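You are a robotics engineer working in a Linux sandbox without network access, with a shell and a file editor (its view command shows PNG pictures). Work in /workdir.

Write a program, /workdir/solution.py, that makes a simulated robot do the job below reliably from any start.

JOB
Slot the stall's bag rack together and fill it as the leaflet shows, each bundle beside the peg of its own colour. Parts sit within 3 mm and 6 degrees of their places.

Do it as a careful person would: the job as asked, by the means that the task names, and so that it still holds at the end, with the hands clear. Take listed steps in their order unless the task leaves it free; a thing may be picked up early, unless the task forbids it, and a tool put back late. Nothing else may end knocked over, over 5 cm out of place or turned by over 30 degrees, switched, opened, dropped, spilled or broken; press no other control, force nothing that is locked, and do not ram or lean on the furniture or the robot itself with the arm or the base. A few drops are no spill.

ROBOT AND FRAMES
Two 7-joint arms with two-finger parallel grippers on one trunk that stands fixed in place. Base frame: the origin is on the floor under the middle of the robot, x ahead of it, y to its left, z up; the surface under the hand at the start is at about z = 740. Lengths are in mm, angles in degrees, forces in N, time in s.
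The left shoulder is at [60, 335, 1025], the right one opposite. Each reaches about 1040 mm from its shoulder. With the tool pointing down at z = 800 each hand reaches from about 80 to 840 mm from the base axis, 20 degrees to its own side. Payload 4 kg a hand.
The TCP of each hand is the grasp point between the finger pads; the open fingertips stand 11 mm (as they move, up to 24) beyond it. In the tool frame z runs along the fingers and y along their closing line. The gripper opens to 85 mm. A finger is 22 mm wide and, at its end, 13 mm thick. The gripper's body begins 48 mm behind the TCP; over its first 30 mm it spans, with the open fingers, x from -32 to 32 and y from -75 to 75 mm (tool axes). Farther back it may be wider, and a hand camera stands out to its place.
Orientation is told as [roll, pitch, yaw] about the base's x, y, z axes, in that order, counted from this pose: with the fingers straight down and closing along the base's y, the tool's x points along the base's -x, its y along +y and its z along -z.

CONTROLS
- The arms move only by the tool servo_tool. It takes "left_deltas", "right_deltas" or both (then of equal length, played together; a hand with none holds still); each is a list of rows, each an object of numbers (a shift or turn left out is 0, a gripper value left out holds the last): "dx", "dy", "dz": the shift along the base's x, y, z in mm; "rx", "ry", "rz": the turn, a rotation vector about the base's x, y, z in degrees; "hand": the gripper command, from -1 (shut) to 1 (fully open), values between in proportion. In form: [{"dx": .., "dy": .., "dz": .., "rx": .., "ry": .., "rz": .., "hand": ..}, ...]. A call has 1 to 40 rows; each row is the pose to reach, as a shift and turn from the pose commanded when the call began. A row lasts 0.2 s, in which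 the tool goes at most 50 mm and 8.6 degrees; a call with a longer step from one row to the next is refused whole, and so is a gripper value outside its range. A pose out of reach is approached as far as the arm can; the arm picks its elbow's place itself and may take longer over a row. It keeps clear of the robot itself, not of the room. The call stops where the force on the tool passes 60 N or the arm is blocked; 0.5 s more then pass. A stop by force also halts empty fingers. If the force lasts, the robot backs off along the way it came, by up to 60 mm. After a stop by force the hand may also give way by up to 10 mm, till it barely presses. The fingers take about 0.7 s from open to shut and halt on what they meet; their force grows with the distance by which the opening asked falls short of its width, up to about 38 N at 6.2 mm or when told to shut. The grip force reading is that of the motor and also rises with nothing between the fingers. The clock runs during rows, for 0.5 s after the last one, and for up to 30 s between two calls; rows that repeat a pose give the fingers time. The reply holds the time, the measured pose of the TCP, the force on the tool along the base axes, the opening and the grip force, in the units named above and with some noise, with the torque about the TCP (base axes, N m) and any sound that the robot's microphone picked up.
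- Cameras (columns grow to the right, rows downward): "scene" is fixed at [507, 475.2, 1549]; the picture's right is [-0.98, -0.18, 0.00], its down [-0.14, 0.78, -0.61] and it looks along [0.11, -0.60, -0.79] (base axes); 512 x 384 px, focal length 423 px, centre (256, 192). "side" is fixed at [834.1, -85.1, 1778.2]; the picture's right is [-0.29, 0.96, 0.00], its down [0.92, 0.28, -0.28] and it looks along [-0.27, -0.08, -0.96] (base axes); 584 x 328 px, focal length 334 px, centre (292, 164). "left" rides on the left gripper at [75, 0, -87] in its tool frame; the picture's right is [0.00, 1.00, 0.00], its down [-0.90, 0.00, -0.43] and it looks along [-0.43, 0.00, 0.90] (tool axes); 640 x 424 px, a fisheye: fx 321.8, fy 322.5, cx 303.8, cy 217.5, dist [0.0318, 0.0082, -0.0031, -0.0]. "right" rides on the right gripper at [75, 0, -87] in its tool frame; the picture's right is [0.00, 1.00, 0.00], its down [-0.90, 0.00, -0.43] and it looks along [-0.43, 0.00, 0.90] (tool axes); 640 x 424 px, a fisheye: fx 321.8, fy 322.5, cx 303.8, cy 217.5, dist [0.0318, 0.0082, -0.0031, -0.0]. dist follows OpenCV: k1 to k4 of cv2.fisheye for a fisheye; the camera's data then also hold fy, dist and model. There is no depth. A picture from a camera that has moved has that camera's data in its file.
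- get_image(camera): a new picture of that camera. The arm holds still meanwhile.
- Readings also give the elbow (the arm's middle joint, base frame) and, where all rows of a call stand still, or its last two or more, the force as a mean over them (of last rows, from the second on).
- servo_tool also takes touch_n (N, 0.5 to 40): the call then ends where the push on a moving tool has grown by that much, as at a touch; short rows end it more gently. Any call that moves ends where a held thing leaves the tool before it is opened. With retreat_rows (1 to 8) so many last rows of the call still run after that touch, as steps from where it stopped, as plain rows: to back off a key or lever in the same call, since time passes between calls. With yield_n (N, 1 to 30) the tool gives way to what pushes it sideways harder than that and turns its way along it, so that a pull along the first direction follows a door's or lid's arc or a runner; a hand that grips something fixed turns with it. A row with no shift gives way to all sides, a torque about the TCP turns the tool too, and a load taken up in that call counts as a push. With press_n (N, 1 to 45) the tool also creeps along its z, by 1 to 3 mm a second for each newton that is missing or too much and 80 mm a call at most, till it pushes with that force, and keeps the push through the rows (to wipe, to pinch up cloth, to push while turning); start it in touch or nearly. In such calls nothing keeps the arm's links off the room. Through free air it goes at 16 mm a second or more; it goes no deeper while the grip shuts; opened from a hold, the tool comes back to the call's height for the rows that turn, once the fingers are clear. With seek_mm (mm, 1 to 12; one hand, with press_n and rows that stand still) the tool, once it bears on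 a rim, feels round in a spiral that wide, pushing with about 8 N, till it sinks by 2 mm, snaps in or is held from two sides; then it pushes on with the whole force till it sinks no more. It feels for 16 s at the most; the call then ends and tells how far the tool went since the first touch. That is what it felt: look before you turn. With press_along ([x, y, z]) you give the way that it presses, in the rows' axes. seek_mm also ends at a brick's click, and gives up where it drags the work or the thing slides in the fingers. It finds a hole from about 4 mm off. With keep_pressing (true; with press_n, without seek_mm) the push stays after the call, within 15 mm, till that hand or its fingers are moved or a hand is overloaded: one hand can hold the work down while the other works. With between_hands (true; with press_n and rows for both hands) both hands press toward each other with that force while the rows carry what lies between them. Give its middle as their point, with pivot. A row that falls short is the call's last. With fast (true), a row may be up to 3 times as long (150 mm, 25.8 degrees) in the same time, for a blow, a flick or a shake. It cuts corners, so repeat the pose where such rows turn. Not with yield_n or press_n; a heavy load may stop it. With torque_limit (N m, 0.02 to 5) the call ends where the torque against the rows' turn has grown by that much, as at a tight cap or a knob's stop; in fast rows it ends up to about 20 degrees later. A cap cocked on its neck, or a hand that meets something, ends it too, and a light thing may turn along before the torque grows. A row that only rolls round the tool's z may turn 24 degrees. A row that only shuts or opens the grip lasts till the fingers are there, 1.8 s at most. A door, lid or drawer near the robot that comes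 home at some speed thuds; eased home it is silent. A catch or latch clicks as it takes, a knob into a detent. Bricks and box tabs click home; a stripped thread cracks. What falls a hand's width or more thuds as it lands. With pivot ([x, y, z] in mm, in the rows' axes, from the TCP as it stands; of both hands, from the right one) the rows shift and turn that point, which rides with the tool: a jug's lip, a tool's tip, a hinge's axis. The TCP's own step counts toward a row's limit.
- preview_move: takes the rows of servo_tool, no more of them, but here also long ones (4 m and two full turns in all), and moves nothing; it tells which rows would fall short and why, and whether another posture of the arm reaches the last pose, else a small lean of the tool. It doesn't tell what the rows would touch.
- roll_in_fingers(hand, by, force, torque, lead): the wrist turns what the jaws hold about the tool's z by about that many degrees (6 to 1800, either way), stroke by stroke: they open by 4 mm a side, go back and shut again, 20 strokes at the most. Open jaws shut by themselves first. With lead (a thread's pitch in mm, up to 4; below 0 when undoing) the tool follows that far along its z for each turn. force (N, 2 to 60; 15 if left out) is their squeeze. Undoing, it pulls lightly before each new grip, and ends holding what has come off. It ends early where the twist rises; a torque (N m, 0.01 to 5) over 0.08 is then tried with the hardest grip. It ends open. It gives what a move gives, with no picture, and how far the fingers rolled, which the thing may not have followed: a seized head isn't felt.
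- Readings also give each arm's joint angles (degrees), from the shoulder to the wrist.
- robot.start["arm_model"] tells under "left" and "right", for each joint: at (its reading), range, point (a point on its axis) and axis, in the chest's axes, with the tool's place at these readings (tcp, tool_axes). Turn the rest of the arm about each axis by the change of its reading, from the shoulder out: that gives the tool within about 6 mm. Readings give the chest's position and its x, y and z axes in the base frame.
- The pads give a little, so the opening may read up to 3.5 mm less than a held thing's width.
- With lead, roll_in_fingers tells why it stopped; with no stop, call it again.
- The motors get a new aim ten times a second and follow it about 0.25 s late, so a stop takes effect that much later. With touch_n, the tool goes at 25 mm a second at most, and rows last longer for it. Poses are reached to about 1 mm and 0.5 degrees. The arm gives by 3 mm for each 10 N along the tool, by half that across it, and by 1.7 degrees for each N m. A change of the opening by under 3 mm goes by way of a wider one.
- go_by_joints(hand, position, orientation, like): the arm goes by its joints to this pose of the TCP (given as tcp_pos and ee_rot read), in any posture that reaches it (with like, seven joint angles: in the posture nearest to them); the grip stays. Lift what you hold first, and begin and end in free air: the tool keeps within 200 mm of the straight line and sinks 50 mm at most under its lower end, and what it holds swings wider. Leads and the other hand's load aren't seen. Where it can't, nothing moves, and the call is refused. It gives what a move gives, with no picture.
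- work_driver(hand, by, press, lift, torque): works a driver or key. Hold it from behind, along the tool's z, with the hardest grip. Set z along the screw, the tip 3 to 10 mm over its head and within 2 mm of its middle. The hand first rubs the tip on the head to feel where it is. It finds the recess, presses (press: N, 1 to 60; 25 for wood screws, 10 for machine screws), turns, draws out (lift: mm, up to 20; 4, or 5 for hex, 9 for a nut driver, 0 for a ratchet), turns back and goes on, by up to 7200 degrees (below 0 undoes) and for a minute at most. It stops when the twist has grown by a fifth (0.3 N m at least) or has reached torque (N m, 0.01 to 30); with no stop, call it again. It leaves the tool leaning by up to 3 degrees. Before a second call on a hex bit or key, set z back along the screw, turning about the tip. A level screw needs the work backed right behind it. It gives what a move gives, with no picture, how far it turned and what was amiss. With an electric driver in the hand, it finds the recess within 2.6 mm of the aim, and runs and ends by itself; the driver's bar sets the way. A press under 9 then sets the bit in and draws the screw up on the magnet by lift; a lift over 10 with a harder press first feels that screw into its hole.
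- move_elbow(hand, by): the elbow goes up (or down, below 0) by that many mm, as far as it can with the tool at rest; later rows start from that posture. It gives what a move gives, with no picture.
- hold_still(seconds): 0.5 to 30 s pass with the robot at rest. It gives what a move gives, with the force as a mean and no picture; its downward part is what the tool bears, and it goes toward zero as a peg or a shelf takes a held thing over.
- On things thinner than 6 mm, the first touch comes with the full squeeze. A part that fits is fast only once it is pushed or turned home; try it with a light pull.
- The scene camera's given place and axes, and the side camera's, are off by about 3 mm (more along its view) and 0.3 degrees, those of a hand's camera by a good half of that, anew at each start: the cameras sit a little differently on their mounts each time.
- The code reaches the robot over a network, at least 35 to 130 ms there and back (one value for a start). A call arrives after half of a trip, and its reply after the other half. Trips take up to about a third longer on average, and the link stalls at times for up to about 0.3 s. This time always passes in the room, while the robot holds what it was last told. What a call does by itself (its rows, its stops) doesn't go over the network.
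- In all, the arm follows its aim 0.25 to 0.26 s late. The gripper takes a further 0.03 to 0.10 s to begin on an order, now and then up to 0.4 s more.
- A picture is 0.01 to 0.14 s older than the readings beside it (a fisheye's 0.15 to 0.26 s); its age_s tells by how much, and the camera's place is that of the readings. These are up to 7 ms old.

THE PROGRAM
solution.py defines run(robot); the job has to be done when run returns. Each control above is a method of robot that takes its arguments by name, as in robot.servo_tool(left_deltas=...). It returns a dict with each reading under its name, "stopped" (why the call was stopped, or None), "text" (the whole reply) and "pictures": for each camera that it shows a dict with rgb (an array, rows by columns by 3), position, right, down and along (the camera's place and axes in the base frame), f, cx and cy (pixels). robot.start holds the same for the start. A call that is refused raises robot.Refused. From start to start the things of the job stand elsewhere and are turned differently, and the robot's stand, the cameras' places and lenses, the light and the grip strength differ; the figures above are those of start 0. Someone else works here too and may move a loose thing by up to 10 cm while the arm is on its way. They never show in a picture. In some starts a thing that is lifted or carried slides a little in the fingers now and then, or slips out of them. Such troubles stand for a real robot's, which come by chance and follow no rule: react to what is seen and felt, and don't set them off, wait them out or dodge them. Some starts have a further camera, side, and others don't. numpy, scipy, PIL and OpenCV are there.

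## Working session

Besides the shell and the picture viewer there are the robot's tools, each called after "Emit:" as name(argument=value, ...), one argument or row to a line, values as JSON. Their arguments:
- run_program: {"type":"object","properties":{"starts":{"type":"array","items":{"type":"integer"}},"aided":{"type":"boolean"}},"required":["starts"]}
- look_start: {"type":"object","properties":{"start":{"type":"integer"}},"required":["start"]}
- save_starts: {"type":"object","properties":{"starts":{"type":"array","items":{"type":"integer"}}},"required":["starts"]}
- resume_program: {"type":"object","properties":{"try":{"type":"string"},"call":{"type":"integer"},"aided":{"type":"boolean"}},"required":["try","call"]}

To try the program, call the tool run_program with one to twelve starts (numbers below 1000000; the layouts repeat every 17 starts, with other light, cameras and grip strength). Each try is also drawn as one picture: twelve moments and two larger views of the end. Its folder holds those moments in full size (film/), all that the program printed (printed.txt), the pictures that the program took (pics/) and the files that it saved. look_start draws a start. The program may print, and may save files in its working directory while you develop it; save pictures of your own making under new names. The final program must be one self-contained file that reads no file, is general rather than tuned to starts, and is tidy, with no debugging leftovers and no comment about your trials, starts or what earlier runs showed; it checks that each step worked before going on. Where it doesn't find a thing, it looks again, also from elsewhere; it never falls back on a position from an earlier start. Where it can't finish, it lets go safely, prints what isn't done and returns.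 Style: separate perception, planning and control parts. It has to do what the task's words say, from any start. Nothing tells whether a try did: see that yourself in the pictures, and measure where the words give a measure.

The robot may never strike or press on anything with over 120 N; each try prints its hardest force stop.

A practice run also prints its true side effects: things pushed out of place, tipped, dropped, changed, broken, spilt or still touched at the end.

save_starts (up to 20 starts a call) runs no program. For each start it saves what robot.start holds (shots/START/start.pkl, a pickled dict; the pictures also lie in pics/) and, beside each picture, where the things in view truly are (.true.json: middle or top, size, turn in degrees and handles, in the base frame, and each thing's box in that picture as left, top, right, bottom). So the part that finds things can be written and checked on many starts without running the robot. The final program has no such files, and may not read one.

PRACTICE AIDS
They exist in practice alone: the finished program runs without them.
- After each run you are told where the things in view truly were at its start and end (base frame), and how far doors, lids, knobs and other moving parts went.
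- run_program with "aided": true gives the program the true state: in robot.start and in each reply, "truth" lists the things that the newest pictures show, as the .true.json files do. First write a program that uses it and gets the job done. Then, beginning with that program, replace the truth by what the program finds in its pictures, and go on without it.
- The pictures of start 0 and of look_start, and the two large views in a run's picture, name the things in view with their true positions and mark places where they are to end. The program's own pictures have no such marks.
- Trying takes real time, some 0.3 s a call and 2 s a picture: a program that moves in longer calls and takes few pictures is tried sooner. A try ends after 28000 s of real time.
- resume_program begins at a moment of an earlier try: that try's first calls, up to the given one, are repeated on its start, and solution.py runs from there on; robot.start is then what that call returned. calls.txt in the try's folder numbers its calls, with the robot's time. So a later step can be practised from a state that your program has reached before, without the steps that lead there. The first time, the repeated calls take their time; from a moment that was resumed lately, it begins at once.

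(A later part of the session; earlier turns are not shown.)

Emit:
run_program(
  starts=[60,66,64,59,57,68],
  aided=true,
)

```text
start 60: the program ran to its end; ended at 7036 s after 3539 calls; force stops 0; side effects: cr pandan peg on the floor; picture: runs/017_start60/film.png
truly, at the start (base frame, mm): rack base middle [559.0, -36.0, 751.0], turned -93.0 degrees; cross wall middle [460.0, 225.0, 778.0], turned -90.0 degrees; cross wall middle [500.0, 225.0, 778.0], turned -90.0 degrees; cross wall middle [540.0, 225.0, 778.0], turned -90.0 degrees; cross wall middle [580.0, 225.0, 778.0], turned -90.0 degrees; cross wall middle [620.0, 225.0, 778.0], turned -90.0 degrees; slotted side middle [660.0, 225.0, 780.0], turned -90.0 degrees; slotted side middle [700.0, 225.0, 780.0], turned -90.0 degrees; stall sign middle [742.0, 225.0, 781.0], turned -90.0 degrees; sign post middle [671.0, -220.0, 816.0], turned -90.0 degrees; sign post middle [723.0, -220.0, 816.0], turned -90.0 degrees; orange bag bundle middle [643.0, -368.0, 791.0], turned -58.0 degrees; orange marker peg middle [515.0, -220.0, 763.0], turned -90.0 degrees; purple bag bundle middle [478.0, -372.0, 791.0], turned 93.0 degrees; purple marker peg middle [619.0, -220.0, 763.0], turned -90.0 degrees; green bag bundle middle [840.0, -336.0, 791.0], turned 84.0 degrees
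truly, at the end (base frame, mm): rack base middle [559.0, -36.0, 751.0], turned -93.0 degrees; cross wall middle [595.0, -24.0, 794.0], turned -93.0 degrees; cross wall middle [451.0, -16.0, 794.0], turned -93.0 degrees; cross wall middle [499.0, -19.0, 794.0], turned 87.0 degrees; cross wall middle [547.0, -21.0, 794.0], turned -93.0 degrees; cross wall middle [643.0, -26.0, 794.0], turned -93.0 degrees; slotted side middle [543.0, -109.0, 782.0], turned -3.0 degrees; slotted side middle [552.0, 68.0, 782.0], turned -3.0 degrees; stall sign middle [541.0, 386.0, 742.0], turned 180.0 degrees; sign post middle [668.0, -182.0, 770.0], turned 87.0 degrees; sign post middle [679.0, -28.0, 770.0], turned 88.0 degrees; orange bag bundle middle [643.0, -368.0, 791.0], turned -58.0 degrees; orange marker peg middle [530.0, -180.0, 750.0], turned 68.0 degrees; purple bag bundle middle [478.0, -372.0, 791.0], turned 93.0 degrees; purple marker peg middle [517.0, -141.0, 765.0], turned -48.0 degrees; green bag bundle middle [840.0, -336.0, 791.0], turned 84.0 degrees
 'table', True, 0)
Setback: the sign does not go in
Setback: the sign does not go in
Setback: the sign has moved
Setback: the sign has moved
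Setback: the fingers met something on their way to the sign
Setback: the sign does not go in
Setback: the sign had to be laid down
FOUND sign (array([607., 386., 741.]), array([ 0.  , -1.  , -0.01]), 'table', True, 0)
Setback: the sign does not go in
Setback: the sign does not go in
LOST sign width 0.0 at [700. 233. 963.]
Setback: the sign slipped out
FOUND sign (array([694., 223., 782.]), array([-0.  , -0.24,  0.97]), 'table', True, 15)
Setback: the sign does not go in
Setback: the sign is not where it was put
FOUND sign (array([574., 224., 781.]), array([-0.  ,  0.24,  0.97]), 'table', True, 15)
Setback: the sign does not go in
Setback: the sign does not go in
Setback: the sign does not go in
Setback: the sign does not go in
OFF sign [-6.2  0.4 -1.2 -0.4 -0.1  0.1]
Setback: the sign does not sit right
Setback: the sign does not go in
Setback: the sign does not go in
Setback: the sign does not go in
Setback: the sign is not where it was put
FOUND sign (array([694., 224., 781.]), array([-0.  , -0.25,  0.97]), 'table', True, 15)
Setback: the sign does not go in
LOST sign width 0.0 at [700. 272. 884.]
Setback: the sign slipped out
FOUND sign (array([698., 231., 781.]), array([-0.  ,  0.06,  1.  ]), 'stand', False, 15)
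Setback: the sign does not go in
Setback: the sign does not go in
Setback: the sign does not go in
OFF sign [4.  0.7 1.6 0.2 1.2 0.1]
Setback: the sign does not sit right
Setback: the sign has moved
Setback: the sign does not go in
Setback: the sign had to be laid down
FOUND sign (array([739., 372., 742.]), array([ 0.  ,  1.  , -0.02]), 'table', True, 0)
Setback: the sign could not be lifted
FOUND sign (array([745., 410., 742.]), array([ 0.  ,  1.  , -0.01]), 'table', True, 0)
Setback: the sign does not go in
Setback: the sign had to be laid down
FOUND sign (array([ 723., -314.,  824.]), array([0.55, 0.  , 0.83]), 'table', True, 70)
Setback: the sign does not go in
Setback: the sign does not go in
LOST sign width 0.1 at [675.  50. 997.]
Setback: the sign slipped out
FOUND sign (array([719., 187., 764.]), array([-0.  , -1.  ,  0.02]), 'table', True, 0)
Setback: the sign does not go in
Setback: the sign does not go in
Setback: the sign does not go in
Setback: the sign does not go in
Not done; not in the rack: sign, red bundle, green bundle, purple bundle, orange bundle.
real 7754 cpu 1221 calls 3540
rss 481

start 66: the program ran to its end; ended at 1616 s after 777 calls; force stops 0; side effects: none; picture: runs/017_start66/film.png
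truly, at the start (base frame, mm): rack base middle [638.0, 8.0, 751.0], turned -90.0 degrees; cross wall middle [510.0, 275.0, 778.0], turned -90.0 degrees; cross wall middle [550.0, 275.0, 778.0], turned -90.0 degrees; cross wall middle [588.0, 270.0, 778.0], turned -90.0 degrees; cross wall middle [630.0, 275.0, 778.0], turned -90.0 degrees; cross wall middle [670.0, 275.0, 778.0], turned -90.0 degrees; slotted side middle [710.0, 275.0, 780.0], turned -90.0 degrees; slotted side middle [750.0, 275.0, 780.0], turned -90.0 degrees; stall sign middle [792.0, 275.0, 781.0], turned -90.0 degrees; sign post middle [721.0, -170.0, 816.0], turned -90.0 degrees; sign post middle [773.0, -170.0, 816.0], turned -90.0 degrees; orange bag bundle middle [686.0, -316.0, 791.0], turned -107.0 degrees; orange marker peg middle [565.0, -170.0, 763.0], turned -90.0 degrees; purple bag bundle middle [508.0, -322.0, 791.0], turned 77.0 degrees; purple marker peg middle [669.0, -170.0, 763.0], turned -90.0 degrees; green bag bundle middle [829.0, -316.0, 791.0], turned 76.0 degrees
truly, at the end (base frame, mm): rack base middle [635.0, 8.0, 751.0], turned -90.0 degrees; cross wall middle [718.0, 22.0, 794.0], turned 90.0 degrees; cross wall middle [526.0, 22.0, 794.0], turned 90.0 degrees; cross wall middle [574.0, 22.0, 794.0], turned -90.0 degrees; cross wall middle [670.0, 22.0, 794.0], turned 90.0 degrees; cross wall middle [622.0, 22.0, 794.0], turned 90.0 degrees; slotted side middle [622.0, -67.0, 782.0], turned -180.0 degrees; slotted side middle [622.0, 111.0, 782.0], turned -180.0 degrees; stall sign middle [754.0, 24.0, 885.0], turned 90.0 degrees; sign post middle [754.0, -37.0, 818.0], turned -90.0 degrees; sign post middle [754.0, 83.0, 818.0], turned -90.0 degrees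; orange bag bundle middle [550.0, 20.0, 813.0], turned 90.0 degrees; orange marker peg middle [550.0, -99.0, 765.0], turned 135.0 degrees; purple bag bundle middle [602.0, 452.0, 757.0], turned -161.0 degrees; purple marker peg middle [587.0, -94.0, 772.0], turned -24.0 degrees; green bag bundle middle [646.0, 23.0, 813.0], turned 89.0 degrees
PLAN 4 [('peg', 0, 0.8), ('peg', 2, 0.45), ('post', 0, 0.95), ('sign', 0, 0.25), ('bundle', 1, 0.8), ('bundle', 2, 0.4)]
DROPPED green peg row 20
LOST green peg width 0.2 at [ 645. -103.  898.]
Setback: the green peg slipped out
DROPPED purple peg row 18
LOST purple peg width 0.1 at [ 634. -135.  902.]
Setback: the purple peg slipped out
NO RESCUE purple peg
DROPPED post row 13
LOST post width 0.0 at [748.  83. 937.]
Setback: the post slipped out
FOUND post (array([820.,  58., 760.]), array([-0.98, -0.06, -0.17]), 'table', True, 22)
DROPPED sign row 3
LOST sign width 0.1 at [773. 259. 976.]
Setback: the sign slipped out
FOUND sign (array([750., 268., 763.]), array([ 0.  ,  1.  , -0.03]), 'table', True, 1)
Setback: the purple bundle is not where it was
DROPPED purple bundle row 14
LOST purple bundle width 0.1 at [598. -16. 972.]
Setback: the purple bundle slipped out
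FOUND purple bundle (array([600.,  22., 838.]), array([0.34, 0.  , 0.94]), 'table', True, 63)
DROPPED purple bundle row 9
LOST purple bundle width 0.0 at [611. 282. 997.]
Setback: the purple bundle slipped out
FOUND purple bundle (array([603., 452., 756.]), array([0.01, 1.  , 0.  ]), 'table', True, 0)
NO RESCUE purple bundle
Done: the rack is built and filled.
CRASH Traceback (most recent call last):
  File "solution.py", line 2633, in run
    _run(rec)
    ~~~~^^^^^
  File "solution.py", line 2567, in run
    job.work()
    ~~~~~~~~^^
  File "solution.py", line 2544, in work
    self.step(troubles)
    ~~~~~~~~~^^^^^^^^^^
  File "solution.py", line 2526, in step
    move = self.planner.next_move()
  File "solution.py", line 2708, in next_move
    if not sc.due(): raise RuntimeError('STOP')
                     ^^^^^^^^^^^^^^^^^^^^^^^^^^
RuntimeError: STOP

real 1812 cpu 251 calls 778
rss 448

start 64: the program ran to its end; ended at 1789 s after 852 calls; force stops 0; side effects: cr ube is still touched; picture: runs/017_start64/film.png
truly, at the start (base frame, mm): rack base middle [543.0, -54.0, 751.0], turned 90.0 degrees; cross wall middle [360.0, 225.0, 778.0], turned -90.0 degrees; cross wall middle [400.0, 225.0, 778.0], turned -90.0 degrees; cross wall middle [440.0, 225.0, 778.0], turned -90.0 degrees; cross wall middle [480.0, 222.0, 778.0], turned -89.0 degrees; cross wall middle [520.0, 225.0, 778.0], turned -90.0 degrees; slotted side middle [560.0, 225.0, 780.0], turned -90.0 degrees; slotted side middle [600.0, 225.0, 780.0], turned -90.0 degrees; stall sign middle [642.0, 225.0, 781.0], turned -90.0 degrees; sign post middle [571.0, -220.0, 816.0], turned -90.0 degrees; sign post middle [623.0, -220.0, 816.0], turned -90.0 degrees; orange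 bag bundle middle [513.0, -357.0, 791.0], turned -91.0 degrees; orange marker peg middle [415.0, -220.0, 763.0], turned -90.0 degrees; purple bag bundle middle [388.0, -381.0, 791.0], turned -94.0 degrees; purple marker peg middle [519.0, -220.0, 763.0], turned -90.0 degrees; green bag bundle middle [750.0, -295.0, 791.0], turned 174.0 degrees
truly, at the end (base frame, mm): rack base middle [542.0, -55.0, 751.0], turned 90.0 degrees; cross wall middle [459.0, -71.0, 794.0], turned 90.0 degrees; cross wall middle [507.0, -71.0, 794.0], turned -90.0 degrees; cross wall middle [555.0, -70.0, 794.0], turned -89.0 degrees; cross wall middle [603.0, -70.0, 794.0], turned 90.0 degrees; cross wall middle [651.0, -70.0, 794.0], turned 91.0 degrees; slotted side middle [554.0, 18.0, 782.0], turned -180.0 degrees; slotted side middle [555.0, -158.0, 782.0], turned -180.0 degrees; stall sign middle [423.0, -72.0, 885.0], turned 90.0 degrees; sign post middle [423.0, -11.0, 818.0], turned -90.0 degrees; sign post middle [424.0, -131.0, 818.0], turned 90.0 degrees; orange bag bundle middle [513.0, -357.0, 791.0], turned -91.0 degrees; orange marker peg middle [626.0, 52.0, 765.0], turned -78.0 degrees; purple bag bundle middle [554.0, -65.0, 981.0], turned -90.0 degrees; purple marker peg middle [578.0, -6.0, 772.0], turned 109.0 degrees; green bag bundle middle [531.0, -72.0, 813.0], turned 90.0 degrees
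PLAN 0 [('peg', 0, 0.2), ('peg', 2, 0.7), ('post', 0, 0.3), ('sign', 0, 0.5), ('bundle', 1, 0.2), ('bundle', 3, 0.5)]
Setback: the green peg is not where it was
DROPPED red peg row 3
LOST red peg width 0.1 at [ 467. -155.  905.]
Setback: the red peg slipped out
DROPPED purple peg row 3
LOST purple peg width 0.2 at [568.   6. 932.]
Setback: the purple peg slipped out
NO RESCUE purple peg
DROPPED post row 5
LOST post width 0.0 at [ 573. -198. 1044.]
Setback: the post slipped out
FOUND post (array([ 632., -324.,  748.]), array([ 0.02, -1.  , -0.  ]), 'table', True, 0)
Setback: the post had to be laid down
FOUND post (array([ 641., -410.,  748.]), array([ 1., -0.,  0.]), 'table', True, 0)
DROPPED sign row 7
LOST sign width 0.0 at [500.  13. 960.]
Setback: the sign slipped out
FOUND sign (array([513., 134., 774.]), array([0.13, 0.99, 0.04]), 'table', True, 69)
DROPPED green bundle row 4
LOST green bundle width 0.0 at [ 721. -283. 1000.]
Setback: the green bundle slipped out
Setback: the purple bundle is not where it was put
FOUND purple bundle (array([579., -72., 824.]), array([-0.12,  0.  ,  0.99]), 'table', True, 64)
Setback: no clear way for the left hand
Setback: no clear way for the left hand
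Setback: no clear way for the left hand
Setback: no clear way for the left hand
Setback: no clear way for the left hand
Setback: no clear way for the left hand
Setback: no clear way for the left hand
Setback: no clear way for the left hand
Not done; not in the rack: purple bundle, orange bundle.
real 1944 cpu 275 calls 853
rss 456

start 59: the program ran to its end; ended at 6808 s after 3373 calls; force stops 0; side effects: none; picture: runs/017_start59/film.png
truly, at the start (base frame, mm): rack base middle [481.0, -88.0, 751.0], turned -90.0 degrees; cross wall middle [360.0, 175.0, 778.0], turned -90.0 degrees; cross wall middle [400.0, 175.0, 778.0], turned -90.0 degrees; cross wall middle [440.0, 175.0, 778.0], turned -90.0 degrees; cross wall middle [480.0, 175.0, 778.0], turned -90.0 degrees; cross wall middle [520.0, 175.0, 778.0], turned -90.0 degrees; slotted side middle [560.0, 175.0, 780.0], turned -90.0 degrees; slotted side middle [600.0, 175.0, 780.0], turned -90.0 degrees; stall sign middle [642.0, 175.0, 781.0], turned -90.0 degrees; sign post middle [571.0, -270.0, 816.0], turned -90.0 degrees; sign post middle [623.0, -270.0, 816.0], turned -90.0 degrees; orange bag bundle middle [532.0, -402.0, 791.0], turned -90.0 degrees; orange marker peg middle [409.0, -238.0, 757.0], turned -102.0 degrees; purple bag bundle middle [360.0, -452.0, 791.0], turned 92.0 degrees; purple marker peg middle [519.0, -270.0, 763.0], turned -90.0 degrees; green bag bundle middle [615.0, -403.0, 791.0], turned -64.0 degrees
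truly, at the end (base frame, mm): rack base middle [481.0, -89.0, 751.0], turned -90.0 degrees; cross wall middle [516.0, -74.0, 794.0], turned 90.0 degrees; cross wall middle [564.0, -74.0, 794.0], turned -90.0 degrees; cross wall middle [468.0, -74.0, 794.0], turned 90.0 degrees; cross wall middle [372.0, -73.0, 794.0], turned -90.0 degrees; cross wall middle [420.0, -74.0, 794.0], turned 90.0 degrees; slotted side middle [468.0, -163.0, 782.0], turned 0.0 degrees; slotted side middle [468.0, 14.0, 782.0], turned 180.0 degrees; stall sign middle [594.0, 178.0, 780.0], turned -90.0 degrees; sign post middle [614.0, 18.0, 770.0], turned 30.0 degrees; sign post middle [643.0, -59.0, 764.0], turned 128.0 degrees; orange bag bundle middle [532.0, -402.0, 791.0], turned -89.0 degrees; orange marker peg middle [395.0, -193.0, 779.0], turned -98.0 degrees; purple bag bundle middle [360.0, -452.0, 791.0], turned 92.0 degrees; purple marker peg middle [413.0, -225.0, 750.0], turned -97.0 degrees; green bag bundle middle [615.0, -403.0, 791.0], turned -64.0 degrees
the purple peg slipped out
Setback: the orange peg could not be lifted
Setback: the orange peg has moved
Setback: the orange peg has moved
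Setback: the orange peg has moved
Setback: the orange peg has moved
Setback: the orange peg has moved
Setback: the orange peg has moved
Setback: the orange peg has moved
NO RESCUE purple peg
DROPPED post row 5
LOST post width 0.0 at [ 598. -134.  967.]
Setback: the post slipped out
FOUND post (array([ 611., -202.,  832.]), array([-0.,  0.,  1.]), 'table', True, 0)
Setback: the sign does not go in
Setback: the sign does not go in
Setback: the sign does not go in
Setback: the sign does not go in
Setback: the sign does not go in
Setback: the sign has moved
Setback: the sign does not go in
Setback: the sign does not go in
Setback: the sign does not go in
Setback: the sign does not go in
Setback: the sign does not go in
Setback: the sign has moved
Setback: the sign does not go in
Setback: the sign does not go in
Setback: the sign does not go in
Setback: the sign is not where it was put
FOUND sign (array([643., 176., 780.]), array([0.  , 0.06, 1.  ]), 'stand', False, 15)
Setback: the sign does not go in
Setback: the sign does not go in
Setback: the sign does not go in
Setback: the sign has moved
Setback: the sign does not go in
Setback: the sign does not go in
OFF sign [-3.5 -0.9 -1.3  0.2 -0.2 -0.3]
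Setback: the sign does not sit right
Setback: the sign does not go in
Setback: the sign does not go in
Setback: the sign does not go in
Setback: the sign does not go in
Setback: the sign does not go in
Setback: the sign has moved
Setback: the sign does not go in
Setback: the sign has moved
Setback: the sign does not go in
Setback: the sign has moved
Setback: the sign does not go in
Setback: the sign does not go in
Setback: the sign is not where it was put
FOUND sign (array([594., 173., 783.]), array([ 0.  , -0.24,  0.97]), 'table', True, 15)
Setback: the sign does not go in
Setback: the sign does not go in
Setback: the sign does not go in
Setback: the sign does not go in
Setback: the sign does not go in
Setback: the sign does not go in
OFF sign [ 4.2  0.   1.8 -0.8  0.3  0.1]
Setback: the sign does not sit right
Setback: the sign does not go in
Setback: the sign is not where it was put
FOUND sign None
GIVEN UP sign
DROPPED red bundle row 6
LOST red bundle width 0.0 at [ 483. -368.  977.]
Setback: the red bundle slipped out
Not done; not in the rack: green bundle, purple bundle, orange bundle.
real 7075 cpu 911 calls 3374
rss 493

start 57: the program ran to its end; ended at 3624 s after 1726 calls; force stops 0; side effects: cr sign on the floor; picture: runs/017_start57/film.png
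truly, at the start (base frame, mm): rack base middle [620.0, -88.0, 751.0], turned -90.0 degrees; cross wall middle [510.0, 175.0, 778.0], turned -90.0 degrees; cross wall middle [550.0, 175.0, 778.0], turned -90.0 degrees; cross wall middle [590.0, 175.0, 778.0], turned -90.0 degrees; cross wall middle [630.0, 175.0, 778.0], turned -90.0 degrees; cross wall middle [670.0, 175.0, 778.0], turned -90.0 degrees; slotted side middle [710.0, 175.0, 780.0], turned -90.0 degrees; slotted side middle [750.0, 175.0, 780.0], turned -90.0 degrees; stall sign middle [792.0, 175.0, 781.0], turned -90.0 degrees; sign post middle [721.0, -270.0, 816.0], turned -90.0 degrees; sign post middle [773.0, -270.0, 816.0], turned -90.0 degrees; orange bag bundle middle [705.0, -397.0, 791.0], turned -94.0 degrees; orange marker peg middle [565.0, -270.0, 763.0], turned -90.0 degrees; purple bag bundle middle [527.0, -395.0, 791.0], turned 104.0 degrees; purple marker peg middle [670.0, -232.0, 749.0], turned 1.0 degrees; green bag bundle middle [836.0, -359.0, 791.0], turned -165.0 degrees
truly, at the end (base frame, mm): rack base middle [620.0, -86.0, 751.0], turned -89.0 degrees; cross wall middle [655.0, -71.0, 794.0], turned 91.0 degrees; cross wall middle [606.0, -72.0, 794.0], turned 91.0 degrees; cross wall middle [703.0, -70.0, 794.0], turned -89.0 degrees; cross wall middle [559.0, -73.0, 794.0], turned 91.0 degrees; cross wall middle [511.0, -73.0, 794.0], turned -89.0 degrees; slotted side middle [608.0, -160.0, 782.0], turned 1.0 degrees; slotted side middle [605.0, 17.0, 782.0], turned 1.0 degrees; stall sign middle [-2.0, -539.0, 2.0], turned 1.0 degrees; sign post middle [738.0, -5.0, 818.0], turned -89.0 degrees; sign post middle [739.0, -77.0, 796.0], turned 91.0 degrees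; orange bag bundle middle [535.0, -74.0, 813.0], turned 90.0 degrees; orange marker peg middle [537.0, -194.0, 765.0], turned 179.0 degrees; purple bag bundle middle [584.0, -72.0, 813.0], turned -89.0 degrees; purple marker peg middle [631.0, -233.0, 757.0], turned -73.0 degrees; green bag bundle middle [633.0, -74.0, 813.0], turned -89.0 degrees
PLAN 5 [('peg', 1, 0.65), ('peg', 3, 0.35), ('post', 1, 0.6), ('bundle', 0, 0.25), ('bundle', 2, 0.9)]
DROPPED purple peg row 20
LOST purple peg width 0.0 at [ 569. -211.  888.]
Setback: the purple peg slipped out
NO RESCUE purple peg
DROPPED post row 6
LOST post width 0.0 at [ 738. -133.  969.]
Setback: the post slipped out
FOUND post (array([ 750., -175.,  832.]), array([ 0., -0.,  1.]), 'table', True, 0)
Setback: the sign does not go in
Setback: the sign has moved
Setback: the sign does not go in
Setback: the sign has moved
Setback: the fingers met something on their way to the sign
Setback: the sign has moved
Setback: the sign does not go in
Setback: the sign has moved
Setback: the sign does not go in
Setback: the sign has moved
Setback: the sign does not go in
Setback: the sign does not go in
Setback: the sign is not where it was put
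FOUND sign (array([704., 174., 781.]), array([-0.  , -0.24,  0.97]), 'table', True, 15)
Setback: the sign does not go in
Setback: the sign does not go in
Setback: the sign does not go in
Setback: the sign does not go in
Setback: the sign had to be laid down
FOUND sign None
GIVEN UP sign
DROPPED red bundle row 9
LOST red bundle width 0.1 at [ 637. -368. 1014.]
Setback: the red bundle slipped out
Setback: the green bundle does not go in
Setback: the green bundle does not go in
Setback: the green bundle does not go in
Setback: the green bundle is not where it was put
DROPPED purple bundle row 4
LOST purple bundle width 0.1 at [583. -72. 973.]
Setback: the purple bundle slipped out
FOUND purple bundle (array([583., -72., 814.]), array([-0.,  0.,  1.]), 'rack', False, 64)
Done: the rack is built and filled.
real 4115 cpu 502 calls 1727
rss 492

start 68: the program ran to its end; ended at 4566 s after 1842 calls; force stops 0; side effects: none; picture: runs/017_start68/film.png
truly, at the start (base frame, mm): rack base middle [581.0, -138.0, 751.0], turned -90.0 degrees; cross wall middle [460.0, 125.0, 778.0], turned -90.0 degrees; cross wall middle [500.0, 125.0, 778.0], turned -90.0 degrees; cross wall middle [540.0, 125.0, 778.0], turned -90.0 degrees; cross wall middle [580.0, 125.0, 778.0], turned -90.0 degrees; cross wall middle [620.0, 125.0, 778.0], turned -90.0 degrees; slotted side middle [660.0, 125.0, 780.0], turned -90.0 degrees; slotted side middle [700.0, 125.0, 780.0], turned -90.0 degrees; stall sign middle [742.0, 125.0, 781.0], turned -90.0 degrees; sign post middle [671.0, -320.0, 816.0], turned -90.0 degrees; sign post middle [723.0, -320.0, 816.0], turned -90.0 degrees; orange bag bundle middle [604.0, -501.0, 791.0], turned -93.0 degrees; orange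 marker peg middle [515.0, -320.0, 763.0], turned -90.0 degrees; purple bag bundle middle [460.0, -493.0, 791.0], turned -70.0 degrees; purple marker peg middle [619.0, -320.0, 763.0], turned -90.0 degrees; green bag bundle middle [764.0, -421.0, 791.0], turned -26.0 degrees
truly, at the end (base frame, mm): rack base middle [578.0, -138.0, 751.0], turned -90.0 degrees; cross wall middle [469.0, -123.0, 794.0], turned -90.0 degrees; cross wall middle [613.0, -123.0, 794.0], turned 90.0 degrees; cross wall middle [565.0, -123.0, 794.0], turned -90.0 degrees; cross wall middle [517.0, -123.0, 794.0], turned 90.0 degrees; cross wall middle [661.0, -123.0, 794.0], turned -90.0 degrees; slotted side middle [565.0, -212.0, 782.0], turned 0.0 degrees; slotted side middle [565.0, -35.0, 782.0], turned 180.0 degrees; stall sign middle [744.0, -127.0, 754.0], turned -90.0 degrees; sign post middle [695.0, -104.0, 770.0], turned 85.0 degrees; sign post middle [648.0, 324.0, 748.0], turned 89.0 degrees; orange bag bundle middle [493.0, -123.0, 813.0], turned 90.0 degrees; orange marker peg middle [493.0, -245.0, 765.0], turned 75.0 degrees; purple bag bundle middle [522.0, -473.0, 757.0], turned -77.0 degrees; purple marker peg middle [634.0, -402.0, 750.0], turned 2.0 degrees; green bag bundle middle [588.0, -126.0, 813.0], turned -89.0 degrees
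o in
Setback: the left hand fell short
Setback: the post does not go in
Setback: the left hand fell short
Setback: the post had to be laid down
FOUND post (array([580., 325., 746.]), array([ 0.,  1., -0.]), 'table', True, 0)
Setback: the post does not go in
Setback: the right hand fell short
Setback: the post does not go in
Setback: the post does not go in
Setback: the post had to be laid down
FOUND post (array([ 699., -480.,  747.]), array([-0.,  1.,  0.]), 'table', True, 0)
FOUND post (array([ 691., -111.,  769.]), array([-1.  , -0.02,  0.  ]), 'table', True, 1)
Setback: the post does not go in
Setback: the post does not go in
Setback: the right hand fell short
Setback: the post does not go in
Setback: the right hand fell short
Setback: the post had to be laid down
FOUND post (array([ 695., -525.,  747.]), array([-0.01, -1.  ,  0.  ]), 'table', True, 0)
FOUND post (array([ 695., -105.,  769.]), array([-1.,  0.,  0.]), 'table', True, 0)
Setback: the post does not go in
Setback: the post does not go in
Setback: the right hand fell short
Setback: the post does not go in
LOST post width 0.0 at [629. 325. 865.]
Setback: the post slipped out
FOUND post (array([648., 323., 745.]), array([-0.02, -1.  ,  0.  ]), 'table', True, 0)
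NO RESCUE post
NO RESCUE post
DROPPED sign row 8
LOST sign width 0.2 at [698. -98. 994.]
Setback: the sign slipped out
FOUND sign (array([ 743., -127.,  754.]), array([-0.  ,  0.94,  0.35]), 'table', True, 37)
NO RESCUE sign
DROPPED green bundle row 12
LOST green bundle width 0.0 at [ 675. -273.  997.]
Setback: the green bundle slipped out
FOUND green bundle (array([ 685., -320.,  811.]), array([-0., -0.,  1.]), 'table', True, 0)
DROPPED purple bundle row 4
LOST purple bundle width 0.0 at [ 463. -486.  998.]
Setback: the purple bundle slipped out
FOUND purple bundle (array([ 522., -473.,  757.]), array([-0.  , -1.  ,  0.01]), 'table', True, 70)
NO RESCUE purple bundle
Done: the rack is built and filled.
CRASH Traceback (most recent call last):
  File "solution.py", line 2633, in run
    _run(rec)
    ~~~~^^^^^
  File "solution.py", line 2567, in run
    job.work()
    ~~~~~~~~^^
  File "solution.py", line 2544, in work
    self.step(troubles)
    ~~~~~~~~~^^^^^^^^^^
  File "solution.py", line 2526, in step
    move = self.planner.next_move()
  File "solution.py", line 2708, in next_move
    if not sc.due(): raise RuntimeError('STOP')
                     ^^^^^^^^^^^^^^^^^^^^^^^^^^
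RuntimeError: STOP

real 5600 cpu 602 calls 1843
rss 477
```

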